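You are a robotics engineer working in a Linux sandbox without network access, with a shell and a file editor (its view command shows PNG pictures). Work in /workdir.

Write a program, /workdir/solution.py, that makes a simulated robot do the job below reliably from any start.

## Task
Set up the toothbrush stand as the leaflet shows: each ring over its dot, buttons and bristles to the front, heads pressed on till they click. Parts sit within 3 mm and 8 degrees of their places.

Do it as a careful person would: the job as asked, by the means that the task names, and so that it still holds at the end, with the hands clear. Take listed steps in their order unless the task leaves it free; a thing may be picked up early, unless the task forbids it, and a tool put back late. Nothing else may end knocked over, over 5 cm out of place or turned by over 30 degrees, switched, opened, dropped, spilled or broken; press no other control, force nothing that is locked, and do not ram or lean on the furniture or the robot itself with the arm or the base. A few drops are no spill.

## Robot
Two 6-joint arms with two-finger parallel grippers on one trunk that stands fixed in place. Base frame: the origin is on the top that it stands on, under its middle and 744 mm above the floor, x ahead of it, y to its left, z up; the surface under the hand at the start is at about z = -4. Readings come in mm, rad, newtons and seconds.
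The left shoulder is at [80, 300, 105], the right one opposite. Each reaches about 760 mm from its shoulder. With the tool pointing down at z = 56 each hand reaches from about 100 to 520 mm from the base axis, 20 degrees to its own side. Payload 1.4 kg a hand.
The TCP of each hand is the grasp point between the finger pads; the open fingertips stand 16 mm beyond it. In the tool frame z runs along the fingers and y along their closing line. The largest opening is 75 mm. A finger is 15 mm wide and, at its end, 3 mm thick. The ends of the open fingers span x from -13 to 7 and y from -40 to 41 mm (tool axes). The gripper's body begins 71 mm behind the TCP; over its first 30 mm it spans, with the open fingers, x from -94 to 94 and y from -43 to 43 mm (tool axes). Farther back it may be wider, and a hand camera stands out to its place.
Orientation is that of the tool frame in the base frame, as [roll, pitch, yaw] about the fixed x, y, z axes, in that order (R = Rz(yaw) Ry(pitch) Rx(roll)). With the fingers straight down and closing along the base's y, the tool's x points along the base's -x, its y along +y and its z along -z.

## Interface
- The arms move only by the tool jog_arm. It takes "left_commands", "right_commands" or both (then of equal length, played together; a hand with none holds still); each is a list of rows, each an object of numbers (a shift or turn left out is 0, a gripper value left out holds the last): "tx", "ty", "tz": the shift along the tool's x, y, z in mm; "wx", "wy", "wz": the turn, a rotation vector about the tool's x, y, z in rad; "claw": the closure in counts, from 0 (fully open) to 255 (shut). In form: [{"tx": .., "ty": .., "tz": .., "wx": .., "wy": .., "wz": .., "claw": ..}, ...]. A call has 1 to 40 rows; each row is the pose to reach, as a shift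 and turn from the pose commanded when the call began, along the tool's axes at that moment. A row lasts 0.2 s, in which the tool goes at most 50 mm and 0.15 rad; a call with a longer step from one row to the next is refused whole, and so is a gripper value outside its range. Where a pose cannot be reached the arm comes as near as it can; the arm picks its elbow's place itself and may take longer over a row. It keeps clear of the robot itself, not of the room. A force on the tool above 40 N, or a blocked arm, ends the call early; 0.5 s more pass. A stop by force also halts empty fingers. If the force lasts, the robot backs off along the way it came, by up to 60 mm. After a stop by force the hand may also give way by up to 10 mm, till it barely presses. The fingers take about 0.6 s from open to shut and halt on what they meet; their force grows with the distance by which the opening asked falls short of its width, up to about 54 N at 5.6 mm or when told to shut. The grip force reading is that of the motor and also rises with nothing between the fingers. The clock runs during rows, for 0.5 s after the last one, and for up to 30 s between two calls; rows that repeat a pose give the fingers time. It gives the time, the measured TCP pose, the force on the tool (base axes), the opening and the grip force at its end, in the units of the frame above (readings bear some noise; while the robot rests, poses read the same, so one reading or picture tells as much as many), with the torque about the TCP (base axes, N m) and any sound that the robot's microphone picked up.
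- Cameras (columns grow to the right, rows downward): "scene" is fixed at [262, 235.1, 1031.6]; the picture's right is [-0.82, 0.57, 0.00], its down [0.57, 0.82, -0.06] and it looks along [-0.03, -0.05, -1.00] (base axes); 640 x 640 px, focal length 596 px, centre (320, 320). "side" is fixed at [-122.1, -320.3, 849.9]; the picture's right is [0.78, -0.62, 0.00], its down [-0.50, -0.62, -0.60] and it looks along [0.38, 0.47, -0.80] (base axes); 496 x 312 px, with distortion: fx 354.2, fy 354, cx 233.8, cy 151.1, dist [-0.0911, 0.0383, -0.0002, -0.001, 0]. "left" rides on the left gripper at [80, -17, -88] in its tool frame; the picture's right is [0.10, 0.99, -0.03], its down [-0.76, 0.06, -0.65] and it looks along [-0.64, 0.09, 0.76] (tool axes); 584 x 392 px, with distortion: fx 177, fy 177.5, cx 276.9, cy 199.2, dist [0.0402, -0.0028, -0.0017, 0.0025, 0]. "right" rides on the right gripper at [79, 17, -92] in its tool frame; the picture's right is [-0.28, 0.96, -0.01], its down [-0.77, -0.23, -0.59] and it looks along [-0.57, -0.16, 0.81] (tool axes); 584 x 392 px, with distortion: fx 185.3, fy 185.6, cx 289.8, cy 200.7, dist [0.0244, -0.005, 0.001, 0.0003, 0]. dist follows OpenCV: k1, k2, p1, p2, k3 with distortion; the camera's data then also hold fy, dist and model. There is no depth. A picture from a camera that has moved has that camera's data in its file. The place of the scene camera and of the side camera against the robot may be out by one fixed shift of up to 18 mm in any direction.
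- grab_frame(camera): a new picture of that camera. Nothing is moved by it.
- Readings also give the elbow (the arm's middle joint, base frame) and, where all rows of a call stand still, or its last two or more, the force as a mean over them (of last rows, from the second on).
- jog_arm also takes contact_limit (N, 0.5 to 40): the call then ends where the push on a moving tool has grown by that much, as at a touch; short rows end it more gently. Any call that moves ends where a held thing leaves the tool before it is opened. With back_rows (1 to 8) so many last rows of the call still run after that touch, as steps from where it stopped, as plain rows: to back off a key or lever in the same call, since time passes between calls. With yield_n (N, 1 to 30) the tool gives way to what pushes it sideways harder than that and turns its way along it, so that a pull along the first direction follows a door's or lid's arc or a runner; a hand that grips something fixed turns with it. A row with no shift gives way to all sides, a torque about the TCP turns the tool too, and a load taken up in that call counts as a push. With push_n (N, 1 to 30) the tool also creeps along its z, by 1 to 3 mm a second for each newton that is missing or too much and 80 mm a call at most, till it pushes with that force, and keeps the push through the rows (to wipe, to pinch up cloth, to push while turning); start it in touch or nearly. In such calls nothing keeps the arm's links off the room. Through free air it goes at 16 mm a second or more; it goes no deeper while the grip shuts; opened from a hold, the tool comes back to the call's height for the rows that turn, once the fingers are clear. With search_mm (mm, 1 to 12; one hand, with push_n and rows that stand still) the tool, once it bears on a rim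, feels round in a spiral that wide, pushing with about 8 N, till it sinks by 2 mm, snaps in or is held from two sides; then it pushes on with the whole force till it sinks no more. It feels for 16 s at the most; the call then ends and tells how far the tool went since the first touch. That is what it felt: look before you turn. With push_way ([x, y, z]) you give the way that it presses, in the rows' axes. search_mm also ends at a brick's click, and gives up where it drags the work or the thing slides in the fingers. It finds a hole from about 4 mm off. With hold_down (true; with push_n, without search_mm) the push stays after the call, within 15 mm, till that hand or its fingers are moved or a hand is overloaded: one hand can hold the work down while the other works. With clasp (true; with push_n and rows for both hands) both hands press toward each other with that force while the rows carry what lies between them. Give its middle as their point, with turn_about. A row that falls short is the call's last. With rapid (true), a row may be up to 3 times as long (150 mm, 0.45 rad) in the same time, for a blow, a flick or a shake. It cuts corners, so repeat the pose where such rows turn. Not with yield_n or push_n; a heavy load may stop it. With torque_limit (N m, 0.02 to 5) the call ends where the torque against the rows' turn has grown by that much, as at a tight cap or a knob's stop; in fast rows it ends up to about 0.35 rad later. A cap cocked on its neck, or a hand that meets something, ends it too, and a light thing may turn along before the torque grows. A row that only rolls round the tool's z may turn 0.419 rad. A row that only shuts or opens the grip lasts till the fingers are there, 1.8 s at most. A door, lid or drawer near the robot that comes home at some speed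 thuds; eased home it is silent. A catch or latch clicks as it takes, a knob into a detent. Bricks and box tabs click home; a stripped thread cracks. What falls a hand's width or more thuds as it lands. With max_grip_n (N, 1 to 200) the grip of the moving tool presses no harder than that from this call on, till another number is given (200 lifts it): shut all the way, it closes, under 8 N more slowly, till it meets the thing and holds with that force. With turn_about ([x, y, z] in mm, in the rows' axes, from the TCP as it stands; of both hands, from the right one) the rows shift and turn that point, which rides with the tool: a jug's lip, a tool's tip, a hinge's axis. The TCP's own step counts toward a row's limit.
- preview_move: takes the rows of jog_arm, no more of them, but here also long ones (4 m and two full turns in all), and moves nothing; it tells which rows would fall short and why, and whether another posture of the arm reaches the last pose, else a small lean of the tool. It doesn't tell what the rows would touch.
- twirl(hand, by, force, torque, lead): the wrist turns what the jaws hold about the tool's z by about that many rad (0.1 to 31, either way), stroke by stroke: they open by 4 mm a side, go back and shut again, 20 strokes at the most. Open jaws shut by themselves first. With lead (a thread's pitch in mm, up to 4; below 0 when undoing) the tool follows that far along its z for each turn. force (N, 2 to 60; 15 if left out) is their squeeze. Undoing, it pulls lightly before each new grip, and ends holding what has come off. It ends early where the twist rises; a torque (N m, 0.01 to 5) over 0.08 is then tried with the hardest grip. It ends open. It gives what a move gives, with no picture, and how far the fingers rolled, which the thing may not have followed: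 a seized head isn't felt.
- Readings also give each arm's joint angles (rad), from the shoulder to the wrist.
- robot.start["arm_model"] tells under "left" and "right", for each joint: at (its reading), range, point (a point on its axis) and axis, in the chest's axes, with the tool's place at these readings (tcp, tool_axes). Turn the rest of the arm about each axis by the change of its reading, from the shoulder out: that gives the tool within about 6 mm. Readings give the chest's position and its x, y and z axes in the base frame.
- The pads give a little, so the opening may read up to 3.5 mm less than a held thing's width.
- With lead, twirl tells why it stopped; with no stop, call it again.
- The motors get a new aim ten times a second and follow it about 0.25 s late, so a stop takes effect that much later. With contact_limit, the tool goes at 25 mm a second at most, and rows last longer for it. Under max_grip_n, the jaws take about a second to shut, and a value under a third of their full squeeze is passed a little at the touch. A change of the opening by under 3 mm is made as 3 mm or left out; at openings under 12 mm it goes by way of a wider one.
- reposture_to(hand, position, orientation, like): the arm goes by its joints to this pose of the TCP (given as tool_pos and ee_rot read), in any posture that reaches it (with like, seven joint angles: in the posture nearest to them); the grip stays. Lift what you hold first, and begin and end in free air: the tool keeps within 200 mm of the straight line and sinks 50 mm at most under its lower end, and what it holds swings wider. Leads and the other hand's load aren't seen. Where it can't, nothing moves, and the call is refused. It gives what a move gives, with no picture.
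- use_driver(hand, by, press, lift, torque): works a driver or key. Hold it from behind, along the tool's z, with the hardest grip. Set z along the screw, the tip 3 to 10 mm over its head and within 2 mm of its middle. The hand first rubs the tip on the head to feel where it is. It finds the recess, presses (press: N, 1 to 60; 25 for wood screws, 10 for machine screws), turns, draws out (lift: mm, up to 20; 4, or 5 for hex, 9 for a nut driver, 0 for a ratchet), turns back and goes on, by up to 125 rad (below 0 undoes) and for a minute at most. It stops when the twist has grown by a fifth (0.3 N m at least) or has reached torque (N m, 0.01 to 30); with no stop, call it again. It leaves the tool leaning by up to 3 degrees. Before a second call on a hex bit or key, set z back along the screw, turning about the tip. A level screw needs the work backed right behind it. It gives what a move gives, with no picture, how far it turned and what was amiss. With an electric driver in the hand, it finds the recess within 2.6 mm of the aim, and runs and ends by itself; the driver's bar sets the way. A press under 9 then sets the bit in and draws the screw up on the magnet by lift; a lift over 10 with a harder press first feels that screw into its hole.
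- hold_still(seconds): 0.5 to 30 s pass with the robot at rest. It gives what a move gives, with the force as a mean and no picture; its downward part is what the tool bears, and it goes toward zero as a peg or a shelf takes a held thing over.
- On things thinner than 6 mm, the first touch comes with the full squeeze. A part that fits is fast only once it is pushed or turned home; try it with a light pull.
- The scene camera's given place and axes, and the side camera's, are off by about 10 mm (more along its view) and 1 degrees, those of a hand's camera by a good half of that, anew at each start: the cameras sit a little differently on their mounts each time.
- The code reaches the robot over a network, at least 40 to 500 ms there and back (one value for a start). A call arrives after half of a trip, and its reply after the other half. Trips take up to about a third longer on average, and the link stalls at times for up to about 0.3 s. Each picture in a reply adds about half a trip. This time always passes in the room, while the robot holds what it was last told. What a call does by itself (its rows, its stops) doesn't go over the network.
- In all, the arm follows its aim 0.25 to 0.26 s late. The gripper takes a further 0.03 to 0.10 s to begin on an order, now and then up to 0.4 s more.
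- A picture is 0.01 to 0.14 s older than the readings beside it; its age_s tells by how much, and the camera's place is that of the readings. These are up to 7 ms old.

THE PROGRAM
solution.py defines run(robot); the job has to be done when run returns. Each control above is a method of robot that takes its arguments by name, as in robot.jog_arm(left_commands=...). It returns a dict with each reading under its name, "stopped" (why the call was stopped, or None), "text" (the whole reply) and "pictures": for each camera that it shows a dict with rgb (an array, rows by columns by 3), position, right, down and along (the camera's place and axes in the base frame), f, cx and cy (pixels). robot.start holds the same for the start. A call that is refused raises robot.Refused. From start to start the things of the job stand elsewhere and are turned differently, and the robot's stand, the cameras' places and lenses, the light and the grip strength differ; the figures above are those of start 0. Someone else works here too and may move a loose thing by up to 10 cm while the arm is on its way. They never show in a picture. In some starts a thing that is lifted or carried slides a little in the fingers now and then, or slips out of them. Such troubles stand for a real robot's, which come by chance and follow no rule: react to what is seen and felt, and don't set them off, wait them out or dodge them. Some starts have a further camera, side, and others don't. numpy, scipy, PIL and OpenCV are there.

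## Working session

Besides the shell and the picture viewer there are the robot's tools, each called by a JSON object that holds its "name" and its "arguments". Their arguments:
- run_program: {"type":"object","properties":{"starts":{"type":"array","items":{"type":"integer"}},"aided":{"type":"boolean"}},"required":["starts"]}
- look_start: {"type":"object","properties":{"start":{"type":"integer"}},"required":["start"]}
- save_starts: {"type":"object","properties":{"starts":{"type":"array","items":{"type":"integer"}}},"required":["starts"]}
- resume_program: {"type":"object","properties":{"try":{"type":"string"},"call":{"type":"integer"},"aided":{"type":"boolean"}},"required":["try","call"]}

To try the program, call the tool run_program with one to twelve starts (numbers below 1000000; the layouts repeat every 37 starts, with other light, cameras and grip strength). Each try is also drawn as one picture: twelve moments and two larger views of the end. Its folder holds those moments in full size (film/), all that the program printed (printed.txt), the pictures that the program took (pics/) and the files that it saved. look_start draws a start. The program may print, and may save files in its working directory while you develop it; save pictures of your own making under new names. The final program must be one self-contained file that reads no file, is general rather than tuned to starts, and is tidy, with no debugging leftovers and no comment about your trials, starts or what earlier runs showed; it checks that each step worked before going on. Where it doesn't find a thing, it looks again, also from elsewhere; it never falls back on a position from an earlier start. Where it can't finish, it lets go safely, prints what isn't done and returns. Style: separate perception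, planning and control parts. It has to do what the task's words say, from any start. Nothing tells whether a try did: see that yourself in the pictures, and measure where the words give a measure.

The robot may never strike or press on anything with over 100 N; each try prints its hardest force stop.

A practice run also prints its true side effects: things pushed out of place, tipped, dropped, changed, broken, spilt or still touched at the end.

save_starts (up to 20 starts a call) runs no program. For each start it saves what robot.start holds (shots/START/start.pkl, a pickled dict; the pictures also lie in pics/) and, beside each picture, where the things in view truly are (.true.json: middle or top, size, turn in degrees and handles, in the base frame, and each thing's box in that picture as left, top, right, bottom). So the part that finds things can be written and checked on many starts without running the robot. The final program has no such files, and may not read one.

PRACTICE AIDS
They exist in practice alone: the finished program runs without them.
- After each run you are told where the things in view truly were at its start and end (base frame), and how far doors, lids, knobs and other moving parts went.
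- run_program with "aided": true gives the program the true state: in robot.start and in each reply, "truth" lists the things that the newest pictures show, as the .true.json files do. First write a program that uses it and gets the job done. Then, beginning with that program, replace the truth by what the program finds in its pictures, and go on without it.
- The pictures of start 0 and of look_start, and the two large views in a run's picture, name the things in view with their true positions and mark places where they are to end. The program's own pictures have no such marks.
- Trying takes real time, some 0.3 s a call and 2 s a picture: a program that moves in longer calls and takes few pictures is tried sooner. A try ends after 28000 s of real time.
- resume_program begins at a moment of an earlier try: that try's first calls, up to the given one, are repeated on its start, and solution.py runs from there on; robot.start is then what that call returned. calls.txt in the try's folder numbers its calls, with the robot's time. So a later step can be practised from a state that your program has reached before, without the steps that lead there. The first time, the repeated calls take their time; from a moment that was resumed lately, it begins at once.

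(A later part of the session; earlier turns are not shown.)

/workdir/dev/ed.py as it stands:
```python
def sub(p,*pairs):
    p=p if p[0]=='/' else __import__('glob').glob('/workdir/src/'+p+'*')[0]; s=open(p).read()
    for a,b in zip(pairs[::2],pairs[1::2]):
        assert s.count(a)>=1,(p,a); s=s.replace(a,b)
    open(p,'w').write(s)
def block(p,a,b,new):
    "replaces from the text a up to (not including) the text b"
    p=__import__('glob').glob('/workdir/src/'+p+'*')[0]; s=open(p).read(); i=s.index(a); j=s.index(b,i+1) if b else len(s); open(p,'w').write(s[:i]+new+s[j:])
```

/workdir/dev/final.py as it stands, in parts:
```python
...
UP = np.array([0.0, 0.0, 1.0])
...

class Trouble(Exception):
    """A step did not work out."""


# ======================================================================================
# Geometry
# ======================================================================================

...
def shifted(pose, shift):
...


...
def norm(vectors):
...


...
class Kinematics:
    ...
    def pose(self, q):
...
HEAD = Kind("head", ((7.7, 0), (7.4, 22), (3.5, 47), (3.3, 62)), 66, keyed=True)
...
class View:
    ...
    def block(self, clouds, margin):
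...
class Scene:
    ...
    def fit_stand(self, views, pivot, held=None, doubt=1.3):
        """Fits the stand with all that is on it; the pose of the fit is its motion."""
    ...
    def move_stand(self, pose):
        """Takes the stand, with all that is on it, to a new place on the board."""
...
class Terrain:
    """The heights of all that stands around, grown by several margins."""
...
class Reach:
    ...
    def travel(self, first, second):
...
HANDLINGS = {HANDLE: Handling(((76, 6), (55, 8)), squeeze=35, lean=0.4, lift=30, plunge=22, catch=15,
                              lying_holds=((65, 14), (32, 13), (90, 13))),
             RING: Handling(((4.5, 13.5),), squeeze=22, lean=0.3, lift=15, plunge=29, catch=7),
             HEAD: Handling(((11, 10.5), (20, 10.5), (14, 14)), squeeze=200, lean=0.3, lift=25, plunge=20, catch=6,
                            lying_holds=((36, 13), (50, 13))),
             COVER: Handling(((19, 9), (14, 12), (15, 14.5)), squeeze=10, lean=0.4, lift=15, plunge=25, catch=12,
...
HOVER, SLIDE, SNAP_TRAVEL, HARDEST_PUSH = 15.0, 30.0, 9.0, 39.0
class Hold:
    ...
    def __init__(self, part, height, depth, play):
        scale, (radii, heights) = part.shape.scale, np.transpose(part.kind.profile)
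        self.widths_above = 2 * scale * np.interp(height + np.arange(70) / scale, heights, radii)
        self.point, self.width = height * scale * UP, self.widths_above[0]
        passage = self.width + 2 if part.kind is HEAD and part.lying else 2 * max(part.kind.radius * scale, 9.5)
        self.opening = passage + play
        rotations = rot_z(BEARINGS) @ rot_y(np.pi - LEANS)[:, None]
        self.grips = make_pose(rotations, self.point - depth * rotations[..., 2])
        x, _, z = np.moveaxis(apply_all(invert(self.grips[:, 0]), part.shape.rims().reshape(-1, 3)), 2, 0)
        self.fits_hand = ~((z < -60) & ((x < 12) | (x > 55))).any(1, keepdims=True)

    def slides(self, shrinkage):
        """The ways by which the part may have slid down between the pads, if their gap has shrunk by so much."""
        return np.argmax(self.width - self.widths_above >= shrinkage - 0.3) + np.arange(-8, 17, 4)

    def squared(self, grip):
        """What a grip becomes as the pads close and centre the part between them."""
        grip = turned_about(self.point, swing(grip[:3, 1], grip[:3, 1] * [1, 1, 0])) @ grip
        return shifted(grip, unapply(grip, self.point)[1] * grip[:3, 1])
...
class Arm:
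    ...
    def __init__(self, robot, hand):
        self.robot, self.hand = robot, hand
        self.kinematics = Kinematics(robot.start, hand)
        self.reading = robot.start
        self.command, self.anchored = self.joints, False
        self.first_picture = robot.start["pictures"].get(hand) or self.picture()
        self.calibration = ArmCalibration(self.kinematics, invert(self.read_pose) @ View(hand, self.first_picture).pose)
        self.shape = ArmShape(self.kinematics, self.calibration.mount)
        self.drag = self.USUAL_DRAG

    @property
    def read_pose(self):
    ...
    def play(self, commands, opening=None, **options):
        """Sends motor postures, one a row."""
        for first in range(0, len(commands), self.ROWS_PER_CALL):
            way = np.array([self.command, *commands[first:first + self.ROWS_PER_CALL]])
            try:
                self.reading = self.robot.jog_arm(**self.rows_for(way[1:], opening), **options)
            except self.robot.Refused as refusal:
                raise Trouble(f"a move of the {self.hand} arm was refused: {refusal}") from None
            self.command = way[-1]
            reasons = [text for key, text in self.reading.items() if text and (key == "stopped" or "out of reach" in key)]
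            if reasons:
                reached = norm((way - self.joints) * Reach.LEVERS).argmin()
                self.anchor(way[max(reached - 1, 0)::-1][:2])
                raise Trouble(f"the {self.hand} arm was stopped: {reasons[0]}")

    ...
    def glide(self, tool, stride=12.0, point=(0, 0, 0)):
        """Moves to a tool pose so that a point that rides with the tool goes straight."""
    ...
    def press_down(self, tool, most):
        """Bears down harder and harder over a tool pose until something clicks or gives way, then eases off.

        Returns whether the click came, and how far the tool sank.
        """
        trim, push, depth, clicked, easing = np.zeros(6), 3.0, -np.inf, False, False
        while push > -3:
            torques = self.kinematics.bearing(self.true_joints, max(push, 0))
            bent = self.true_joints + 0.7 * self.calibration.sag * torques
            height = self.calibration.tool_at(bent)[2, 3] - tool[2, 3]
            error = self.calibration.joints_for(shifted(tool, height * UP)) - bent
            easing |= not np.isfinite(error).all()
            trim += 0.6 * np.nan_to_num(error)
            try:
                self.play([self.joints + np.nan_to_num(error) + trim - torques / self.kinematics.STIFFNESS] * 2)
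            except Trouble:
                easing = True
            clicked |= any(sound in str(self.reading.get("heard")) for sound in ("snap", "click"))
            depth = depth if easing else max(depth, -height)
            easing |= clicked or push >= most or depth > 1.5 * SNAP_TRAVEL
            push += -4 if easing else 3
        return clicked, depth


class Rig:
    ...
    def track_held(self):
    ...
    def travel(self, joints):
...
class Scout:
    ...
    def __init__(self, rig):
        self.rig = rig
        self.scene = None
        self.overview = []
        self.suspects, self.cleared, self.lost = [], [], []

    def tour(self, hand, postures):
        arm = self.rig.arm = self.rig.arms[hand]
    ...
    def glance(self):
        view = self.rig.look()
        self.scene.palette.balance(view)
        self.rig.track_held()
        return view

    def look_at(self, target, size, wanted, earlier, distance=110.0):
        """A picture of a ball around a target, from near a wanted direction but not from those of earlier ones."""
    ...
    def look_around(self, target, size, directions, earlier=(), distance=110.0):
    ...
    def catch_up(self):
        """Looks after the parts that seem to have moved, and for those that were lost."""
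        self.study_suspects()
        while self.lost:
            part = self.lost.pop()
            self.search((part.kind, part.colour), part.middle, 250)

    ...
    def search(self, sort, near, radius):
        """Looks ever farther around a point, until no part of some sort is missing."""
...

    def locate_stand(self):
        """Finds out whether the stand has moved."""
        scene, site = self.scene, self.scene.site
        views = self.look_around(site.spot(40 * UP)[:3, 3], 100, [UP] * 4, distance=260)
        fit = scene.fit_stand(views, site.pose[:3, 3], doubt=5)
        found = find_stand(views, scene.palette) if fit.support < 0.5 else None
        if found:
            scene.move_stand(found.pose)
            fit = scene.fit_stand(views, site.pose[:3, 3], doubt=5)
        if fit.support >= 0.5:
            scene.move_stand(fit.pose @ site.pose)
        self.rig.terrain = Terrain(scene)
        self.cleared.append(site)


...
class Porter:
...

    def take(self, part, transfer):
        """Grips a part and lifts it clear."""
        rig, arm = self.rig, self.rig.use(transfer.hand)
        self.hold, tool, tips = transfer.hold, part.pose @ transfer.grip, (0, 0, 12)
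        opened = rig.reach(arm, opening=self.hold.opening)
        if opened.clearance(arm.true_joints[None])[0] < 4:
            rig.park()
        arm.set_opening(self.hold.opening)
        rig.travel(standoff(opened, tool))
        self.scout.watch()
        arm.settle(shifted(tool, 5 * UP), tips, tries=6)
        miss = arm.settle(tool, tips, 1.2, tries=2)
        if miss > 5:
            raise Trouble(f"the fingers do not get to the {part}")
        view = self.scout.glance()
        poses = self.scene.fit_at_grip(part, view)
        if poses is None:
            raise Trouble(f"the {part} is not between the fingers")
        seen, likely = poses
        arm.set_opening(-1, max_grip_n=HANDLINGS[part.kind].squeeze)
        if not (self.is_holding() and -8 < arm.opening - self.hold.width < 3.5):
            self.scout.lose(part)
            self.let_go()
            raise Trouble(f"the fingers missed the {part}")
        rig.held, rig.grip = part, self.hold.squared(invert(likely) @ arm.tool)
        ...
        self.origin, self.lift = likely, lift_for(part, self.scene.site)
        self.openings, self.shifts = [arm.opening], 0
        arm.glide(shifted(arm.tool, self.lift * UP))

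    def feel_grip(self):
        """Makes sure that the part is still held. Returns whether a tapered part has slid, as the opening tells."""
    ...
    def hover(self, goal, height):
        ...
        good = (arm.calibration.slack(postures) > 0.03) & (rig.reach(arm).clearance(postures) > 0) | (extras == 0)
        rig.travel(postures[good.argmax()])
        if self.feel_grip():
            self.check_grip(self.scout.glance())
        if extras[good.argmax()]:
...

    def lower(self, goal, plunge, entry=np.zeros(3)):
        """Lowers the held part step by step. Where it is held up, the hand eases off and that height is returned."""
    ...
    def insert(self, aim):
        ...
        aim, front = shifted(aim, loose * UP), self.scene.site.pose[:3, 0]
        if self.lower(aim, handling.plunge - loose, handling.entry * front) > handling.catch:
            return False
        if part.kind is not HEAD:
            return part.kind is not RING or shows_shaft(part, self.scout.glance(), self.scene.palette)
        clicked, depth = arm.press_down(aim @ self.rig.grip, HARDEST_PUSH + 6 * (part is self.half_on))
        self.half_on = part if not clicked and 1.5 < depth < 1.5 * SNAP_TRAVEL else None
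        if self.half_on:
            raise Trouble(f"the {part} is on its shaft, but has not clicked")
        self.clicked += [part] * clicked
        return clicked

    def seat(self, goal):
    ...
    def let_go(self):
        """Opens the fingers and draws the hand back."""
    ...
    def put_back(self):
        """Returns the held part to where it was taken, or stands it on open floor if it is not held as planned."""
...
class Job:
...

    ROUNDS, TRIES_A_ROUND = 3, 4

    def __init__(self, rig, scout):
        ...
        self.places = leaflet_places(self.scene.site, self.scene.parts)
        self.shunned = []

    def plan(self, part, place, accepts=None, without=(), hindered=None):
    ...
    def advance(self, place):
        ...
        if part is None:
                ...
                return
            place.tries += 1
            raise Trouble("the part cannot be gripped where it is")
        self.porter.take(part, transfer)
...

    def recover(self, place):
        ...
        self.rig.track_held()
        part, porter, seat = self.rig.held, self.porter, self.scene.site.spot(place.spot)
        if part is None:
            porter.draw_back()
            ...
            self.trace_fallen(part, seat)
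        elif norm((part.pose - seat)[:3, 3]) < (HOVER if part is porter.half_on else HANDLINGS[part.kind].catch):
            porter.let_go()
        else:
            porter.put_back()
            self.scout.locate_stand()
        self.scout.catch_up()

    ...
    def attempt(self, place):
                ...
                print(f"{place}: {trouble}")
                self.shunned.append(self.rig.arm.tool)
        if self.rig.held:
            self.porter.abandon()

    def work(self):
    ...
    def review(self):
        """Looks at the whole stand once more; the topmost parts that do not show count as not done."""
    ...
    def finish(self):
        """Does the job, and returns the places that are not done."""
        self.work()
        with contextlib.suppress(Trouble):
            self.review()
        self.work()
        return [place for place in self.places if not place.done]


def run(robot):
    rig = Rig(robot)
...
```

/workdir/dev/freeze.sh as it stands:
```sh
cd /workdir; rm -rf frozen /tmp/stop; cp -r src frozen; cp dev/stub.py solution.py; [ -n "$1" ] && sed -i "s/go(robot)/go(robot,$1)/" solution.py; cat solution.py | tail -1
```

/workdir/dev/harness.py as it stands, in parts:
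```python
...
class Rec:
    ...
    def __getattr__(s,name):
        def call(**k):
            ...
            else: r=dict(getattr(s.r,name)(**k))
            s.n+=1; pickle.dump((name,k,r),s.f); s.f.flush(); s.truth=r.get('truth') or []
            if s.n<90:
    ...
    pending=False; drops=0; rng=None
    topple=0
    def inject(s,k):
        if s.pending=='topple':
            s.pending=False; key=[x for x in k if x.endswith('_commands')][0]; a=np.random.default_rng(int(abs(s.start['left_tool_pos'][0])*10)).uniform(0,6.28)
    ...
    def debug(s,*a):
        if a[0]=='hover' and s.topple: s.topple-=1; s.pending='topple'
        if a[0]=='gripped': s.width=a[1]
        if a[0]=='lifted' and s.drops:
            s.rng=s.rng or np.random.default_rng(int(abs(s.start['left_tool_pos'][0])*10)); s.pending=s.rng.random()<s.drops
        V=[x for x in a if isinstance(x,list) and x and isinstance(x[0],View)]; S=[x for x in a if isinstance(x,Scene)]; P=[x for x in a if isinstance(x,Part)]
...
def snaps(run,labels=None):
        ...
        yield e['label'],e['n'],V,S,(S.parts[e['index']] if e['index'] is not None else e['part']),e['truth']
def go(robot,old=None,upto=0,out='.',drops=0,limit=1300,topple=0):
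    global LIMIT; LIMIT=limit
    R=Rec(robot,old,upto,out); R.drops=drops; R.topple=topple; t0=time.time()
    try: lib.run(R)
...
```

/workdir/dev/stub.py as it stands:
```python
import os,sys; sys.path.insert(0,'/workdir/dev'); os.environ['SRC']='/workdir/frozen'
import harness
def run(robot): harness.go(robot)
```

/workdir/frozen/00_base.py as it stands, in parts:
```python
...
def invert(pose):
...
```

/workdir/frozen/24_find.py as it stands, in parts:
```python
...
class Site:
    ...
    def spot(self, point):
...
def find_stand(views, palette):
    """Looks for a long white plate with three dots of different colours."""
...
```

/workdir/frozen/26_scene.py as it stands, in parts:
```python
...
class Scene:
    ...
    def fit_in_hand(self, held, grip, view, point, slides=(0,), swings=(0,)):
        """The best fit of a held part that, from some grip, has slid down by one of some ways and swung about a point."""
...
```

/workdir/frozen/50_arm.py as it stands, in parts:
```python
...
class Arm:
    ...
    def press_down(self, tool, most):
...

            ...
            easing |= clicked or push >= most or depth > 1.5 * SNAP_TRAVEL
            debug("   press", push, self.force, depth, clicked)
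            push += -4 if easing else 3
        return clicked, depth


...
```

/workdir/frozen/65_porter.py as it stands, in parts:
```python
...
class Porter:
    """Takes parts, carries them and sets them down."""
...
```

```bash
cd /workdir && cat > dev/e50.py <<'EOF'
from ed import *
sub('00','''class Trouble(Exception):
    """A step did not work out."""
''','''class Trouble(Exception):
    """A step did not work out."""


class Impasse(Exception):
    """Going on would do more harm than good."""
''')
sub('32','''        self.opening = passage + play
''','''        self.opening, self.unfelt = passage + play, 48 if part.kind is HEAD else 16
''','''        """The ways by which the part may have slid down between the pads, if their gap has shrunk by so much."""
        return np.argmax(self.width - self.widths_above >= shrinkage - 0.3) + np.arange(-8, 17, 4)
''','''        """The ways by which the part may have slid down between the pads, if their gap has shrunk by so much.

        A head can slide far without being felt, because its brush keeps the fingers apart.
        """
        return np.argmax(self.width - self.widths_above >= shrinkage - 0.3) + np.arange(-8, self.unfelt + 1, 4)
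''')
sub('50','''        self.drag = self.USUAL_DRAG

''','''        self.drag, self.clicked = self.USUAL_DRAG, False

''','''            self.command = way[-1]
''','''            self.command = way[-1]
            self.clicked |= any(sound in str(self.reading.get("heard")) for sound in ("snap", "click"))
''','''        Returns whether the click came, and how far the tool sank.
        """
        trim, push, depth, clicked, easing = np.zeros(6), 3.0, -np.inf, False, False
''','''        Returns how far the tool sank.
        """
        trim, push, depth, easing = np.zeros(6), 3.0, -np.inf, False
''','''            clicked |= any(sound in str(self.reading.get("heard")) for sound in ("snap", "click"))
            depth = depth''','''            depth = depth''','''easing |= clicked or push''','''easing |= self.clicked or push''','''depth, clicked)
''','''depth, self.clicked)
''','''        return clicked, depth
''','''        return depth
''')
sub('65','''        arm.glide(shifted(arm.tool, self.lift * UP))
''','''        arm.glide(shifted(arm.tool, self.lift * UP))
''','''        self.openings, self.shifts = [arm.opening], 0
''','''        self.openings, self.shifts, arm.clicked = [arm.opening], 0, False
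''','''        rig.travel(postures[good.argmax()])
        if self.feel_grip():
''','''        rig.travel(postures[good.argmax()])
        if self.feel_grip() or rig.held.kind is HEAD:
''','''        if self.lower(aim, handling.plunge - loose, handling.entry * front) > handling.catch:
            return False
''','''        if self.lower(aim, handling.plunge - loose, handling.entry * front) > handling.catch or self.has_clicked():
            return self.has_clicked()
''','''        clicked, depth = arm.press_down(aim @ self.rig.grip, HARDEST_PUSH + 6 * (part is self.half_on))
        self.half_on = part if not clicked and 1.5''','''        depth = arm.press_down(aim @ self.rig.grip, HARDEST_PUSH + 6 * (part is self.half_on))
        self.half_on = part if not arm.clicked and 1.5''','''        self.clicked += [part] * clicked
        return clicked
''','''        return arm.clicked
''','''    def take(self, part, transfer):
''','''    def has_clicked(self):
        return self.rig.arm.clicked and self.rig.held is not None and self.rig.held.kind is HEAD

    def take(self, part, transfer):
''','''        rig.track_held()
        rig.held = None
''','''        rig.track_held()
        self.clicked += [rig.held] * self.has_clicked()
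        rig.held = None
''')
sub('60','''        self.suspects, self.cleared, self.lost = [], [], []
''','''        self.suspects, self.cleared, self.lost = [], [], []
        self.doubts_stand = False
''','''        """Looks after the parts that seem to have moved, and for those that were lost."""
''','''        """Looks after the things that may have moved, and for the parts that were lost."""
        if self.doubts_stand:
            self.locate_stand()
''')
block('60','    def locate_stand(self):',None,'''    def sight_stand(self, distance):
        """Follows the stand to where pictures from some distance show it; returns how well they do."""
        scene, site = self.scene, self.scene.site
        views = self.look_around(site.spot(40 * UP)[:3, 3], 100, [UP] * 4, distance=distance)
        debug("stand", views, scene)
        fit = scene.fit_stand(views, site.pose[:3, 3], doubt=5)
        found = find_stand(views, scene.palette) if fit.support < 0.5 else None
        if found:
            scene.move_stand(found.pose)
            fit = scene.fit_stand(views, site.pose[:3, 3], doubt=5)
        debug("   stand", fit.support, (fit.pose @ site.pose - site.pose)[:3, 3])
        if fit.support >= 0.5:
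            scene.move_stand(fit.pose @ site.pose)
        self.rig.terrain = Terrain(scene)
        return fit.support

    def locate_stand(self):
        if all(self.sight_stand(distance) < 0.35 for distance in (260, 380)):
            raise Impasse("the stand is no longer in sight")
        self.cleared.append(self.scene.site)
        self.doubts_stand = False
''')
sub('70','''    ROUNDS, TRIES_A_ROUND = 3, 4
''','''    ROUNDS, TRIES_A_ROUND, MOST_BUMPS = 3, 4, 2
''','''        self.shunned = []
''','''        self.shunned, self.bumps = [], 0
''','''        part, porter, seat = self.rig.held, self.porter, self.scene.site.spot(place.spot)
''','''        part, porter, seat = self.rig.held, self.porter, self.scene.site.spot(place.spot)
''','''        elif norm((part.pose - seat)[:3, 3]) < (HOVER if part is porter.half_on else HANDLINGS[part.kind].catch):
            porter.let_go()
        else:
            porter.put_back()
            self.scout.locate_stand()
''','''        elif porter.is_caught(seat):
            porter.let_go()
        else:
            self.scout.doubts_stand = True
            porter.put_back()
''','''        place.tries += 1
        for step in''','''        if self.bumps >= self.MOST_BUMPS:
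            raise Impasse("the arms keep running into things")
        place.tries += 1
        for step in''','''                self.shunned.append(self.rig.arm.tool)
''','''                self.shunned.append(self.rig.arm.tool)
                if re.search("force|blocked", str(trouble)):
                    self.bumps, self.scout.doubts_stand = self.bumps + 1, True
''','''        self.work()
        with contextlib.suppress(Trouble):
            self.review()
        self.work()
''','''        try:
            self.work()
            with contextlib.suppress(Trouble):
                self.review()
            self.work()
        except Impasse as impasse:
            print(f"Giving up: {impasse}.")
''')
sub('65','''    def take(self, part, transfer):
''','''    def is_caught(self, seat):
        """Whether the held part is so far in its seat that it has to be left there."""
        part = self.rig.held
        catch = HOVER if part is self.half_on else HANDLINGS[part.kind].catch
        return self.has_clicked() or norm((part.pose - seat)[:3, 3]) < catch

    def take(self, part, transfer):
''')
EOF
cd dev && python e50.py && cd .. && python dev/build.py && diff dev/solution_039.py dev/final.py; grep -a "HEARD.*force" runs/*/log.txt | cut -c1-100; grep -n "def find_stand" -A45 src/24_find.py
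```

```text
unused []
undefined []
lines 2992 long []
29a30,33
> class Impasse(Exception):
>     """Going on would do more harm than good."""
> 
> 
1861c1865
<         self.opening = passage + play
---
>         self.opening, self.unfelt = passage + play, 48 if part.kind is HEAD else 16
1868,1869c1872,1876
<         """The ways by which the part may have slid down between the pads, if their gap has shrunk by so much."""
<         return np.argmax(self.width - self.widths_above >= shrinkage - 0.3) + np.arange(-8, 17, 4)
---
>         """The ways by which the part may have slid down between the pads, if their gap has shrunk by so much.
> 
>         A head can slide far without being felt, because its brush keeps the fingers apart.
>         """
>         return np.argmax(self.width - self.widths_above >= shrinkage - 0.3) + np.arange(-8, self.unfelt + 1, 4)
2110c2117
<         self.drag = self.USUAL_DRAG
---
>         self.drag, self.clicked = self.USUAL_DRAG, False
2187a2195
>             self.clicked |= any(sound in str(self.reading.get("heard")) for sound in ("snap", "click"))
2250c2258
<         Returns whether the click came, and how far the tool sank.
---
>         Returns how far the tool sank.
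2252c2260
<         trim, push, depth, clicked, easing = np.zeros(6), 3.0, -np.inf, False, False
---
>         trim, push, depth, easing = np.zeros(6), 3.0, -np.inf, False
2264d2271
<             clicked |= any(sound in str(self.reading.get("heard")) for sound in ("snap", "click"))
2266c2273
<             easing |= clicked or push >= most or depth > 1.5 * SNAP_TRAVEL
---
>             easing |= self.clicked or push >= most or depth > 1.5 * SNAP_TRAVEL
2268c2275
<         return clicked, depth
---
>         return depth
2367a2375
>         self.doubts_stand = False
2524c2532,2534
<         """Looks after the parts that seem to have moved, and for those that were lost."""
---
>         """Looks after the things that may have moved, and for the parts that were lost."""
>         if self.doubts_stand:
>             self.locate_stand()
2571,2572c2581,2582
<     def locate_stand(self):
<         """Finds out whether the stand has moved."""
---
>     def sight_stand(self, distance):
>         """Follows the stand to where pictures from some distance show it; returns how well they do."""
2574c2584
<         views = self.look_around(site.spot(40 * UP)[:3, 3], 100, [UP] * 4, distance=260)
---
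>         views = self.look_around(site.spot(40 * UP)[:3, 3], 100, [UP] * 4, distance=distance)
2583c2593,2599
<         self.cleared.append(site)
---
>         return fit.support
> 
>     def locate_stand(self):
>         if all(self.sight_stand(distance) < 0.35 for distance in (260, 380)):
>             raise Impasse("the stand is no longer in sight")
>         self.cleared.append(self.scene.site)
>         self.doubts_stand = False
2605a2622,2630
>     def has_clicked(self):
>         return self.rig.arm.clicked and self.rig.held is not None and self.rig.held.kind is HEAD
> 
>     def is_caught(self, seat):
>         """Whether the held part is so far in its seat that it has to be left there."""
>         part = self.rig.held
>         catch = HOVER if part is self.half_on else HANDLINGS[part.kind].catch
>         return self.has_clicked() or norm((part.pose - seat)[:3, 3]) < catch
> 
2633c2658
<         self.openings, self.shifts = [arm.opening], 0
---
>         self.openings, self.shifts, arm.clicked = [arm.opening], 0, False
2671c2696
<         if self.feel_grip():
---
>         if self.feel_grip() or rig.held.kind is HEAD:
2714,2715c2739,2740
<         if self.lower(aim, handling.plunge - loose, handling.entry * front) > handling.catch:
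<             return False
---
>         if self.lower(aim, handling.plunge - loose, handling.entry * front) > handling.catch or self.has_clicked():
>             return self.has_clicked()
2718,2719c2743,2744
<         clicked, depth = arm.press_down(aim @ self.rig.grip, HARDEST_PUSH + 6 * (part is self.half_on))
<         self.half_on = part if not clicked and 1.5 < depth < 1.5 * SNAP_TRAVEL else None
---
>         depth = arm.press_down(aim @ self.rig.grip, HARDEST_PUSH + 6 * (part is self.half_on))
>         self.half_on = part if not arm.clicked and 1.5 < depth < 1.5 * SNAP_TRAVEL else None
2722,2723c2747
<         self.clicked += [part] * clicked
<         return clicked
---
>         return arm.clicked
2750a2775
>         self.clicked += [rig.held] * self.has_clicked()
2802c2827
<     ROUNDS, TRIES_A_ROUND = 3, 4
---
>     ROUNDS, TRIES_A_ROUND, MOST_BUMPS = 3, 4, 2
2808c2833
<         self.shunned = []
---
>         self.shunned, self.bumps = [], 0
2894c2919
<         elif norm((part.pose - seat)[:3, 3]) < (HOVER if part is porter.half_on else HANDLINGS[part.kind].catch):
---
>         elif porter.is_caught(seat):
2896a2922
>             self.scout.doubts_stand = True
2898d2923
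<             self.scout.locate_stand()
2913a2939,2940
>         if self.bumps >= self.MOST_BUMPS:
>             raise Impasse("the arms keep running into things")
2920a2948,2949
>                 if re.search("force|blocked", str(trouble)):
>                     self.bumps, self.scout.doubts_stand = self.bumps + 1, True
2941,2944c2970,2976
<         self.work()
<         with contextlib.suppress(Trouble):
<             self.review()
<         self.work()
---
>         try:
>             self.work()
>             with contextlib.suppress(Trouble):
>                 self.review()
>             self.work()
>         except Impasse as impasse:
>             print(f"Giving up: {impasse}.")
runs/021_start4/log.txt:1977 HEARD None stopped in row 8 (right hand): the force on the tool passed 
runs/021_start9/log.txt:237 HEARD None stopped in row 32 (left hand): the force on the tool passed i
runs/024_start0/log.txt:433 HEARD None stopped in row 6 (right hand): the force on the tool passed i
157:def find_stand(views, palette):
158-    """Looks for a long white plate with three dots of different colours."""
159-    for centre, front, scale in find_plates(views, palette):
160-        near = best_views(views, np.r_[centre, PLATE_TOP], 14)
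161-        fits = [fit_outline(stand_shape(scale), make_pose(rot_z(front + flip), np.r_[centre, height]), near,
162-                            np.diag([8, 8, 8, 0, 0, 0.05]), reach=7, growth=0.05)
163-                for flip in (0, np.pi) for height in (-6, 2, 10)]
164-        fit = max(fits, key=lambda fit: fit.support)
165-        inside, outside = (np.median(common_tints(near, apply(fit.pose, scale * fit.growth * rings))[0], 1)
166-                           for rings in DOTS[:, None] + circle(np.array([4, 15])[:, None, None], 0, around(8)))
167-        names = palette.name_dots(inside - outside)
168-        if names:
169-            palette.colours.update(zip(names, inside))
170-            return Site(fit.pose, scale * fit.growth, names)
171-    return None
172-
173-
174-def find_board(views, palette, site):
175-    """Finds the light border of the board around the stand, the dark board next to it, and the floor's colours."""
176-    distances, edges, insides, outsides = np.arange(0, 300, 1.5), [], [], []
177-    for direction, start, widths in (((1, 0, 0), 58, (-250, 250)), ((0, -1, 0), 200, (-200, 40)),
178-                                     ((0, 1, 0), 200, (-40, 200))):
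179-        lines = ((start + distances)[:, None, None] * np.array(direction)
180-                 + np.linspace(*widths, 60)[:, None] * np.cross(UP, direction))
181-        profile = np.median(common_tints(views, apply(site.pose, site.scale * lines))[0], 1)
182-        rise = (profile[4:] - profile[:-4]) @ [0, -1, 10]
183-        border = np.argmax(rise > min(0.25, 0.6 * rise.max())) + 3
184-        edges.append(site.scale * (start + distances[border] + site.BOARD_BORDER))
185-        insides.append(profile[max(border - 40, 0):border - 2])
186-        outsides.append(profile[border + 12:border + 28])
187-        if direction[1] < 0:
188-            site.gap = site.scale * (distances[22 + rise[border + 20:border + 80].argmin()] - 2 * site.BOARD_BORDER)
189-    site.board_edges = tuple(edges)
190-    palette.colours.update(board=np.median(np.vstack(insides), 0), table=np.median(np.vstack(outsides), 0))
191-
192-
193-def resting_pose(part, rotation, spot):
194-    """The pose in which a part, so turned, has its middle over a spot of the floor."""
195-    lowest = (part.shape.creases[:, 0] @ rotation[2]).min()
196-    return make_pose(rotation, spot - np.r_[(rotation @ part.shape.middle)[:2], lowest])
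197-
198-
199-def lying_turn(kind, direction, roll=0.0):
200-    return rot_z(direction) @ rot_y(np.pi / 2 - kind.taper) @ rot_z(roll)
201-
202-
```

```bash
cd /workdir/dev && cat > u22.py <<'EOF'
from harness import *
lib.debug=lambda *a:None
for run in sys.argv[1:]:
  for lab,n,V,S,p,T in snaps(run,('in hand',)):
    if p.kind.name!='head': continue
    h=min((q for q in S.parts if q.kind.name=='head'),key=lambda q:norm(q.middle-p.middle)); v=V[0]; h.kind=HEAD
    grip=invert(h.pose)@v.tool; pt=np.r_[0,0,grip[2,3]-10]
    still=S.fit_in_hand(h,grip,v,pt); o=[]
    for sl in (np.arange(-8,17,4),np.arange(20,49,4)):
        best=S.fit_in_hand(h,grip,v,pt,sl,Porter.SWINGS); o+=['| %.2f %.2f c%.2f'%(best.proof,best.seen,best.contrast),(best.pose-still.pose)[:3,3].round()]
    print(run,n,'%.2f %.2f c%.2f'%(still.proof,still.seen,still.contrast),*o,flush=True)
EOF
python u22.py 038_start44 038_start45 038_start46 038_start47 040_start80 2>&1 | tail -40; grep -ah "in hand white head" ../runs/0[23]*/log.txt | awk '{print $(NF-4)}' | sort -n | tr '\n' ' '
```

```text
040_start80 315 0.85 0.31 c0.23 | 0.85 0.31 c0.23 [0. 0. 0.] | 0.65 0.56 c0.46 [  0.   4. -22.]
040_start80 358 0.87 0.40 c0.31 | 0.87 0.40 c0.31 [0. 0. 0.] | 0.64 0.66 c0.33 [ -2.  -3. -24.]
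dy-0 dy-0 dy-0 dy-0 dy-0 dy-0 dy-0 dy-0 dy-0 dy-1 dy-1 dy-1 dy-1 dy-1 dy-1 dy-1 dy-1 dy-1 dy-1 dy-1 dy-1 dy-1 dy-1 dy-1 dy-2 dy-2 dy-2 dy-2 dy-2 dy-3 dy-4 dy-5 dy-6 dy0 dy0 dy0 dy0 dy0 dy0 dy0 dy0 dy0 dy0 dy0 dy0 dy0 dy0 dy0 dy1 dy1 dy1 dy1 dy1 dy1 dy1 dy1 dy1 dy1 dy2 dy2 dy2 dy2 dy2 dy3 dy3 dy3 dy3 dy4 dy4 0.58 0.70 0.71 0.71 0.72 0.73 0.73 0.74 0.75 0.76 0.77 0.77 0.77 0.77 0.77 0.78 0.78 0.78 0.78 0.78 0.78 0.79 0.79 0.79 0.79 0.79 0.79 0.80 0.80 0.80 0.80 0.81 0.81 0.81 0.81 0.82 0.82 0.82 0.82 0.82 0.82 0.83 0.83 0.83 0.83 0.83 0.84 0.84 0.85 0.85 0.85 0.85 0.86 0.86 0.86 0.86 0.87 0.87 0.87 0.88 0.89 
```

```bash
cd /workdir/dev && python - <<'EOF'
from ed import *
sub('/workdir/dev/harness.py','''    topple=0
    def inject(s,k):
''','''    topple=0; slide=0
    def inject(s,k):
        if s.pending=='slide':
            s.pending=False; key=[x for x in k if x.endswith('_commands')][0]; up=Rotation.from_euler('xyz',s.last[key[:-8]+'ee_rot']).as_matrix()[2]
            row=lambda h,**o:dict(tx=float(h*up[0]),ty=float(h*up[1]),tz=float(h*up[2]),**o); d=(36,22)[s.slide%2]-25
            s.r.jog_arm(**{key:[row(h) for h in(-6,-12,-18,-22,-25,-26,-26,-26)]+[row(-26,claw=150)]*5+[row(float(h)) for h in np.linspace(-25,d,5)]+[row(d)]*3+[row(d,claw=255)]*8+[row(d+10),row(d+20),row(d+20),row(d+20)]})
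            rows=[dict(x) for x in k[key]]
            for i,x in enumerate(rows):
                for j,a in enumerate(('tx','ty','tz')): x[a]-=float((d+20)*up[j]*min(1,(i+1)/max(len(rows)-3,1)))
            s.debug('INJECTED slide',d+25); return dict(s.r.jog_arm(**{key:rows}))
''','''            s.n+=1; pickle.dump''','''            if name=='jog_arm': s.last=r
            s.n+=1; pickle.dump''','''        if a[0]=='gripped': s.width=a[1]
''','''        if a[0]=='gripped': s.width=a[1]
        if a[0]=='lifted' and s.slide and a[2].kind.name=='head' and not a[2].lying: s.slide-=1; s.pending='slide'
''','topple=0):\n    global','topple=0,slide=0):\n    global','R.topple=topple;','R.topple=topple; R.slide=slide;')
EOF
cd .. && sh dev/freeze.sh 'slide=2,limit=520'
```

```text
def run(robot): harness.go(robot,slide=2,limit=520)
```

{"name": "run_program", "arguments": {"starts": [80,70], "aided": true}}

```text
start 80: the program ran to its end; ended at 1239 s after 523 calls; force stops 0; side effects: teeth head is still touched; picture: runs/043_start80/film.png
truly, at the start (base frame, mm): toothbrush handle middle [249.0, 176.0, 75.0], turned -52.0 degrees; pink ring middle [247.0, 108.0, 8.0], turned 81.0 degrees; brush cover middle [415.0, -349.0, 16.0], turned -135.0 degrees; toothbrush handle middle [319.0, 180.0, 75.0], turned 67.0 degrees; teal ring middle [396.0, 110.0, 8.0], turned -56.0 degrees; brush cover middle [282.0, -490.0, 8.0], turned 31.0 degrees; toothbrush handle middle [389.0, 185.0, 75.0], turned 69.0 degrees; yellow ring middle [314.0, 86.0, 8.0], turned -63.0 degrees; brush cover middle [550.0, -313.0, 16.0], turned -3.0 degrees; mint rinsing cup middle [459.0, -66.0, 40.0], turned 167.0 degrees; mint rinsing cup middle [447.0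, -249.0, 40.0], turned -21.0 degrees; brush head middle [298.0, -413.0, 38.0], turned -81.0 degrees; brush head middle [372.0, -394.0, 38.0], turned -146.0 degrees; brush head middle [448.0, -392.0, 38.0], turned -94.0 degrees; inlet block middle [459.0, 410.0, 43.0], turned -86.0 degrees; orange coupling middle [296.0, 362.0, 12.0], turned -96.0 degrees
truly, at the end (base frame, mm): toothbrush handle middle [325.0, -167.0, 92.0], turned -86.0 degrees; pink ring middle [317.0, -63.0, 142.0], turned 33.0 degrees; brush cover middle [415.0, -349.0, 16.0], turned -135.0 degrees; toothbrush handle middle [321.0, -116.0, 92.0], turned -86.0 degrees; teal ring middle [322.0, -116.0, 141.0], turned -67.0 degrees; brush cover middle [282.0, -490.0, 8.0], turned 31.0 degrees; toothbrush handle middle [318.0, -63.0, 92.0], turned -84.0 degrees; yellow ring middle [325.0, -167.0, 142.0], turned -142.0 degrees; brush cover middle [550.0, -313.0, 16.0], turned -3.0 degrees; mint rinsing cup middle [459.0, -66.0, 40.0], turned 167.0 degrees; mint rinsing cup middle [447.0, -249.0, 40.0], turned -21.0 degrees; brush head middle [324.0, -168.0, 189.0], turned -87.0 degrees; brush head middle [316.0, -63.0, 181.0], turned -85.0 degrees; brush head middle [320.0, -116.0, 180.0], turned -88.0 degrees; toothbrush stand middle [310.0, -116.0, 22.0], turned -86.0 degrees; toothbrush work board middle [469.0, -105.0, 6.0], turned -86.0 degrees
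[205] yellow ring (right): the right arm was stopped: stopped in row 6 (right hand): the held thing left the tool; the commanded pose is
[338] white head (left): a straight move is out of the right arm's reach
[376] white head (left): the white head has slid in the fingers
calls 521 cpu 178 real 1749 mem 332

start 70: the program ran to its end; ended at 1201 s after 523 calls; force stops 0; side effects: teeth head is still touched; picture: runs/043_start70/film.png
truly, at the start (base frame, mm): toothbrush handle middle [251.0, 165.0, 79.0], turned 178.0 degrees; pink ring middle [232.0, 80.0, 11.0], turned -7.0 degrees; brush cover middle [157.0, -255.0, 12.0], turned 26.0 degrees; toothbrush handle middle [321.0, 167.0, 79.0], turned -19.0 degrees; teal ring middle [392.0, 64.0, 11.0], turned -77.0 degrees; brush cover middle [323.0, -500.0, 12.0], turned -126.0 degrees; toothbrush handle middle [391.0, 170.0, 79.0], turned -19.0 degrees; yellow ring middle [321.0, 104.0, 11.0], turned 35.0 degrees; brush cover middle [434.0, -356.0, 20.0], turned 53.0 degrees; mint rinsing cup middle [430.0, -118.0, 43.0], turned -105.0 degrees; mint rinsing cup middle [430.0, -261.0, 43.0], turned 131.0 degrees; brush head middle [256.0, -427.0, 41.0], turned -87.0 degrees; brush head middle [342.0, -406.0, 41.0], turned -72.0 degrees; brush head middle [416.0, -425.0, 41.0], turned -110.0 degrees; orange coupling middle [342.0, 355.0, 16.0], turned -44.0 degrees; inlet block middle [454.0, 411.0, 47.0], turned -96.0 degrees
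truly, at the end (base frame, mm): toothbrush handle middle [341.0, -346.0, 18.0], turned -39.0 degrees; pink ring middle [310.0, -384.0, 16.0], turned -40.0 degrees; brush cover middle [157.0, -255.0, 12.0], turned 26.0 degrees; toothbrush handle middle [316.0, -178.0, 95.0], turned -88.0 degrees; teal ring middle [315.0, -126.0, 144.0], turned -81.0 degrees; brush cover middle [323.0, -500.0, 12.0], turned -126.0 degrees; toothbrush handle middle [315.0, -126.0, 95.0], turned -89.0 degrees; yellow ring middle [316.0, -178.0, 144.0], turned -9.0 degrees; brush cover middle [434.0, -356.0, 20.0], turned 53.0 degrees; mint rinsing cup middle [430.0, -118.0, 43.0], turned -105.0 degrees; mint rinsing cup middle [430.0, -261.0, 43.0], turned 131.0 degrees; brush head middle [276.0, -415.0, 21.0], turned -54.0 degrees; brush head middle [315.0, -76.0, 100.0], turned -90.0 degrees; brush head middle [416.0, -425.0, 41.0], turned -110.0 degrees; toothbrush stand middle [303.0, -127.0, 26.0], turned -88.0 degrees; toothbrush work board middle [461.0, -121.0, 9.0], turned -88.0 degrees
[381] white head (left): the white head does not go down
[412] white head (left): the white head seems to have been moved
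[445] white head (left): the right arm was stopped: row 9 (row 9: joint 4 at its end (1 is at the shoulder); short by 12.0 mm and 0.017 
calls 521 cpu 194 real 1880 mem 319
```

```bash
cd /workdir && python dev/build.py go; awk '$1>=300' runs/043_start70/log.txt | grep -av "lower\|watch" | cut -c1-200 | head -90
```

```text
unused []
undefined []
lines 2992 long []
    teal ring [391  65  13] y0 t0 s0.93 {d[-1.1  0.8  2.3] t0} 
    blue cover [ 434 -356   22] y0 t0 s0.92 {d[-0.5  0.4  1.9] t0} 
    white head [ 343 -405   44] y-162 t0 s0.91 {d[0.8 0.8 3. ] dy-0 t0} 
    white head [ 257 -426   44] y-176 t0 s0.89 {d[0.5 0.9 3. ] dy1 t0} 
    mint cup [ 429 -260   46] y0 t0 s0.88 {d[-1.2  0.9  2.8] t0} 
    white head [ 417 -425   44] y158 t0 s0.85 {d[ 0.6 -0.1  2.8] dy-2 t0} 
    mint cup [ 429 -117   46] y0 t0 s0.83 {d[-0.7  0.7  2.9] t0} 
    blue cover [ 322 -500   13] y0 t0 s0.80 {d[-1.   0.1  1.2] t0} 
    white handle [251 166  81] y88 t0 s0.77 {d[-0.3  0.5  1.6] dy-0 t0} 
    white handle [320 168  80] y-109 t0 s0.75 {d[-0.6  0.9  1.4] dy-0 t0} 
    yellow ring [321 104  13] y0 t0 s0.83 {d[-0.5  0.5  2.3] t0} 
    white handle [390 170  80] y-109 t0 s0.71 {d[-0.8  0.4  1.4] dy-0 t0} 
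    blue cover [ 156 -254   13] y0 t0 s0.69 {d[-1.   1.   1.3] t0} 
    pink ring [231  80  13] y0 t0 s0.60 {d[-1.1  0.3  2.5] t0}
303 examine white head [ 257 -426   44] y-176 t0 s0.89 {d[0.5 0.9 3. ] dy1 t0}
303    found white head [ 257 -427   44] y-178 t0 s0.76 {d[0.6 0.2 2.7] dy-1 t0}
303 plan white head (left) right 2.42 True
310 at grip white head [ 257 -427   44] y-178 t0 s0.89 {d[0.6 0.4 2.8] dy-1 t0} 0.87 [-0.9  0.5  1.5]
310    seen 0.93 1.00 [1.64 0.11 0.03]
311 gripped 12.20 14.00 [-0.9  1.   1.1]
312 lifted None white head [ 258 -429   70] y-179 t0 s0.89 {d[0.6 0.3 2.1] dy-2 t1} 12.20
312 INJECTED slide 22
314 in hand white head [313 -77 221] y-178 t5 s0.70 {d[-0.1  0.1 -4.5] dy-3 t1} 0.72 0.82 0.43 False False
316 in hand white head [312 -74 196] y-178 t1 s0.75 {d[0.  0.2 4.3] dy-3 t1} 0.78 0.85 0.32 False False
316 hover white head [311 -74 218] y-178 t1 s0.89 {d[-0.7 -0.4 26.1] dy-3 t1} 11.70
316    target 0.85 0.91 [0.37 0.01 0.62] 0.02
322 jam white head [313 -73 214] y-178 t0 s0.89 {d[-1.5 -0.9 25.1] dy-4 t1}
324 in hand white head [315 -73 191] y-178 t1 s0.76 {d[-0.3 -1.1  2.3] dy-4 t1} 0.78 0.84 0.33 False False
333 jam white head [309 -74 214] y-178 t0 s0.89 {d[-1.8  0.2 25.8] dy-4 t1}
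335 in hand white head [312 -73 192] y-178 t1 s0.80 {d[-0.5 -0.   3. ] dy-4 t1} 0.80 0.83 0.32 False False
341 jam white head [314 -73 214] y-178 t0 s0.89 {d[-1.  -0.2 25. ] dy-5 t1}
343 in hand white head [313 -73 191] y-178 t2 s0.75 {d[-0.9 -0.1  1.9] dy-5 t1} 0.75 0.87 0.34 False False
349 jam white head [313 -70 214] y-178 t1 s0.89 {d[-1.1 -0.3 25.6] dy-5 t1}
351 in hand white head [313 -74 191] y-178 t0 s0.79 {d[ 0.2 -0.2  3.2] dy-5 t1} 0.70 0.85 0.33 False False
357 jam white head [314 -75 213] y-178 t0 s0.89 {d[-1.9 -0.  25.3] dy-5 t1}
359 in hand white head [314 -73 191] y-178 t0 s0.73 {d[-0.4  0.9  3.1] dy-5 t1} 0.72 0.84 0.33 False False
368 jam white head [307 -74 213] y-178 t0 s0.89 {d[-2.7  1.  25.4] dy-5 t1}
370 in hand white head [313 -75 191] y-178 t3 s0.80 {d[-0.2  0.4  2.8] dy-6 t1} 0.78 0.84 0.34 False False
379 jam white head [318 -72 214] y-178 t0 s0.89 {d[-1.4 -0.2 25.5] dy-6 t1}
381 in hand white head [315 -72 190] y-178 t4 s0.73 {d[-0.8  0.1  2.2] dy-6 t1} 0.78 0.86 0.30 False False
381 PRINT white head (left): the white head does not go down
384 in hand white head [ 268 -410   93] y-177 t17 s0.51 {d[-10.7 -10.6   5.8] dy-19 t48} 0.65 0.74 0.19 False False
405 stand
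405    stand 0.69 [ 0.2   0.08 -0.54]
409 examine white head [ 343 -405   44] y-162 t0 s0.91 {d[0.8 0.8 3. ] dy-0 t0}
409    found white head [ 344 -405   43] y-163 t0 s0.70 {d[1.5 1.3 2.5] dy-1 t0}
409 plan white head (left) right 2.76 True
412 PRINT white head (left): the white head seems to have been moved
418 examine white head [ 258 -427   44] y-178 t1 s0.89 {d[-18.3 -11.6  23.3] dy-34 t80}
418    found white head [ 258 -423   59] y-33 t19 s0.38 {d[-18.3  -8.4  38.4] dy111 t80}
422 examine white head [ 258 -427   44] y-178 t1 s0.89 {d[-18.3 -11.6  23.3] dy-34 t80}
422    found white head [ 255 -433   43] y-25 t0 s0.17 {d[-20.9 -17.8  22.3] dy119 t80}
426 search [ 258. -427.   20.]
426    guess white head [ 275 -414   19] y134 t91 s0.71 {d[-0.9  0.8 -1.7] dy-82 t80}
430 examine white head [ 275 -414   19] y134 t91 s0.71 {d[-0.9  0.8 -1.7] dy-82 t80}
430    found white head [ 274 -415   24] y147 t80 s0.89 {d[-1.7  0.1  3.3] dy-69 t80}
434 examine white head [ 343 -405   44] y-163 t0 s0.91 {d[1.3 1.2 2.6] dy-1 t0}
434    found white head [ 343 -406   43] y-160 t0 s0.85 {d[0.8 0.4 2.3] dy2 t0}
434 plan white head (left) right 3.88 True
441 at grip white head [ 343 -405   43] y-160 t0 s0.91 {d[1.  0.6 2.4] dy2 t0} 0.98 [0.4 0.  1.5]
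441    seen 0.92 1.00 [ 0.6   0.72 -0.55]
442 gripped 12.40 14.00 [0.7 0.5 1.4]
443 lifted None white head [ 341 -405   65] y-160 t0 s0.91 {d[-0.1  1.   2.3] dy2 t1} 12.40
443 INJECTED slide 36
445 PRINT white head (left): the right arm was stopped: row 9 (row 9: joint 4 at its end (1 is at the shoulder); short by 12.0 mm and 0.017 rad)
448 in hand white head [ 346 -403   65] y-160 t1 s0.77 {d[1.1 2.9 1.7] dy16 t3} 0.71 0.89 0.46 False True
450 in hand white head [ 345 -405   67] y-160 t1 s0.74 {d[0.1 4.1 1.5] dy15 t3} 0.90 0.89 0.46 False False
470 stand
470    stand 0.67 [ 0.17 -0.33 -1.16]
474 examine white head [ 341 -406   43] y-160 t0 s0.91 {d[1.3 1.4 1.8] dy15 t0}
474    found white head [ 342 -407   43] y-175 t0 s0.80 {d[1.9 0.4 2.4] dy0 t0}
474 plan white head (left) right 4.14 True
480 at grip white head [ 342 -406   43] y-175 t0 s0.91 {d[1.7 0.7 2.2] dy0 t0} 1.08 [-0.3  0.1 -0.8]
480    seen 0.95 1.00 [ 0.15  2.22 -0.38]
481 gripped 12.40 14.00 [-0.2  0.2  0.2]
482 lifted None white head [ 344 -406   65] y-175 t0 s0.91 {d[0.1 1.6 2.4] dy1 t0} 12.40
484 in hand white head [314 -72 220] y-178 t5 s0.00 {d[3.  3.4 0.2] dy1 t0} 0.74 0.79 0.11 False False
485 in hand white head [313 -75 220] y-178 t4 s0.00 {d[ 2.4  0.1 -0.1] dy1 t0} 0.76 0.79 0.11 False False
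485 hover white head [313 -75 221] y-178 t1 s0.91 {d[2.  0.5 1. ] dy1 t0} 12.40
485    target 0.72 0.66 [ 1.41  0.06 -1.34] 1.16
496 down white head [313 -73 190] y-178 t0 s0.91 {d[1.3 1.6 2.2] dy2 t1}
497    press 3.00 [0.1 0.  0.9] 2.31 False
498    press 6.00 [0.2 0.1 1. ] 3.36 False
499    press 9.00 [-0.2  0.8  0.5] 8.43 False
500    press 12.00 [1.  0.4 0.7] 19.40 False
501    press 8.00 [1.5 0.3 1.2] 19.40 False
502    press 4.00 [2.9 0.7 1.3] 19.40 False
503    press 0.00 [2.2 1.8 1.2] 19.40 False
504 jam white head [317 -71 127] y-178 t3 s0.91 {d[1.3 2.  1.9] dy2 t2}
506 in hand white head [314 -77 213] y-178 t4 s0.00 {d[ 2.9 -0.4  0.5] dy2 t1} 0.76 0.79 0.10 False False
```

```bash
cd /workdir && awk '$1>=320 && $1<=420' runs/043_start80/log.txt | grep -av "watch\|press" | cut -c1-200 | head -60
```

```text
322 examine pink ring [316 -63 144] y-48 t0 s0.89 {d[-2.1 -0.7  1.8] t0}
322    found pink ring [317 -63 143] y-48 t0 s0.91 {d[-1.3 -0.9  1. ] t0}
322 verify pink ring (left) [ 0.55 -0.35 -0.02] 0.00
326 examine white head [ 373 -396   39] y123 t0 s0.85 {d[ 1.2 -1.7  1.1] dy-1 t0}
326    found white head [ 373 -396   40] y123 t0 s0.89 {d[ 1.  -2.4  1.6] dy-1 t0}
326 plan white head (left) right 1.88 True
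334 at grip white head [ 373 -396   39] y123 t0 s0.85 {d[ 1.  -2.2  1.4] dy-1 t0} 1.73 [ 1.2 -0.9  0.9]
334    seen 0.95 1.00 [ 1.42  0.98 -0.39]
335 gripped 12.70 14.12 [ 1.7 -0.1  0.9]
336 lifted None white head [ 373 -394   64] y123 t0 s0.85 {d[ 0.4 -0.4  1.1] dy-0 t1} 12.70
336 INJECTED slide 22
338 in hand white head [315 -60 222] y-176 t20 s0.74 {d[-1.  -3.3 -5.9] dy-2 t3} 0.50 0.80 0.54 True True
338 PRINT white head (left): a straight move is out of the right arm's reach
342 in hand white head [ 158 -582   78] y22 t21 s0.73 {d[-1.1 -3.4  0.7] dy-4 t20} 0.83 0.88 0.47 False False
344 in hand white head [ 156 -583   49] y22 t21 s0.68 {d[-1.7 -3.6  0.2] dy-4 t20} 0.79 0.88 0.47 False True
345    lower 8.00 [-0.48  0.44  0.27] [-0.2 -1.3  0.2]
346    lower 2.50 [-0.22  0.59 -0.36] [ 0.6 -0.5  1.3]
347    lower -0.50 [-0.12  0.59  2.44] [0.3 2.7 5.6]
357 stand
357    stand 0.78 [-0.42 -0.28 -0.33]
361 examine white head [ 155 -574   31] y22 t0 s0.85 {d[-2.  -3.5  1. ] dy-3 t0}
361    found white head [ 155 -573   31] y25 t0 s0.86 {d[-2.5 -2.   1. ] dy0 t0}
361 plan white head (left) right 1.39 True
369 at grip white head [ 155 -573   31] y25 t0 s0.85 {d[-2.3 -2.4  1. ] dy0 t0} 0.63 [-0.3 -0.8  0.3]
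369    seen 0.93 1.00 [ 0.16  0.83 -0.28]
370 gripped 12.50 14.12 [0.9 0.3 0.5]
371 lifted None white head [ 155 -572   55] y25 t0 s0.85 {d[-1.  -1.7  0.6] dy0 t0} 12.50
371 INJECTED slide 36
374 in hand white head [318 -61 213] y-178 t17 s0.63 {d[-1.9 -1.8 -1.5] dy-2 t5} 0.60 0.76 0.75 False False
376 in hand white head [320 -62 195] y-176 t8 s0.76 {d[-3.4 -3.6  3.3] dy-0 t4} 0.51 0.88 0.68 False True
376 hover white head [319 -62 196] y-177 t8 s0.85 {d[-3.7 -3.8  3.6] dy-1 t4} 12.30
376    target 0.79 0.45 [ 0.46 -0.34 -0.31] 0.32
376 PRINT white head (left): the white head has slid in the fingers
381 in hand white head [ 150 -577   64] y8 t1 s0.78 {d[-2.  -1.1 -3.3] dy2 t7} 0.83 0.87 0.79 False False
383 in hand white head [ 151 -577   39] y8 t1 s0.72 {d[-1.8 -1.3 -1.9] dy1 t7} 0.74 0.85 0.76 False True
384    lower 8.00 [-0.13  1.39 -2.53] [ 0.7 -1.   0.4]
385    lower 2.50 [0.24 0.4  0.44] [ 0.1 -0.4  0.9]
386    lower -0.50 [ 0.64 -0.79  0.96] [0.6 0.6 1. ]
396 stand
396    stand 0.76 [-0.7   0.33 -0.76]
400 examine white head [ 156 -576   30] y8 t0 s0.85 {d[-5.3 -2.8 -0.4] dy2 t0}
400    found white head [ 159 -575   31] y6 t0 s0.90 {d[-2.2 -2.1  0.9] dy-0 t0}
400 plan white head (left) right 1.83 True
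406 at grip white head [ 159 -575   31] y6 t0 s0.85 {d[-2.2 -2.1  0.9] dy-0 t0} 0.84 [ 0.2 -0.3  0.9]
406    seen 0.89 1.00 [ 0.2   1.46 -0.14]
407 gripped 12.70 14.12 [-0.4  0.   1.1]
408 lifted None white head [ 159 -574   55] y6 t1 s0.85 {d[-2.  -0.4  1.4] dy-0 t0} 12.70
411 in hand white head [317 -64 231] y-176 t0 s0.58 {d[ 0.8 -0.5  0. ] dy-1 t1} 0.84 0.84 0.38 False False
413 in hand white head [310 -63 217] y-176 t12 s0.69 {d[-7.4  0.   2.4] dy-1 t1} 0.84 0.85 0.30 False False
413 hover white head [318 -62 216] y-176 t0 s0.85 {d[0.7 0.6 0.8] dy-1 t1} 12.50
413    target 0.88 0.83 [-0.39  0.06  0.15] -0.40
414    lower 19.00 [ 0.46  0.15 -1.8 ] [1.6 0.6 1.4]
420    lower 13.50 [ 0.61 -0.11 -2.44] [ 1.3 -0.1  0.2]
```

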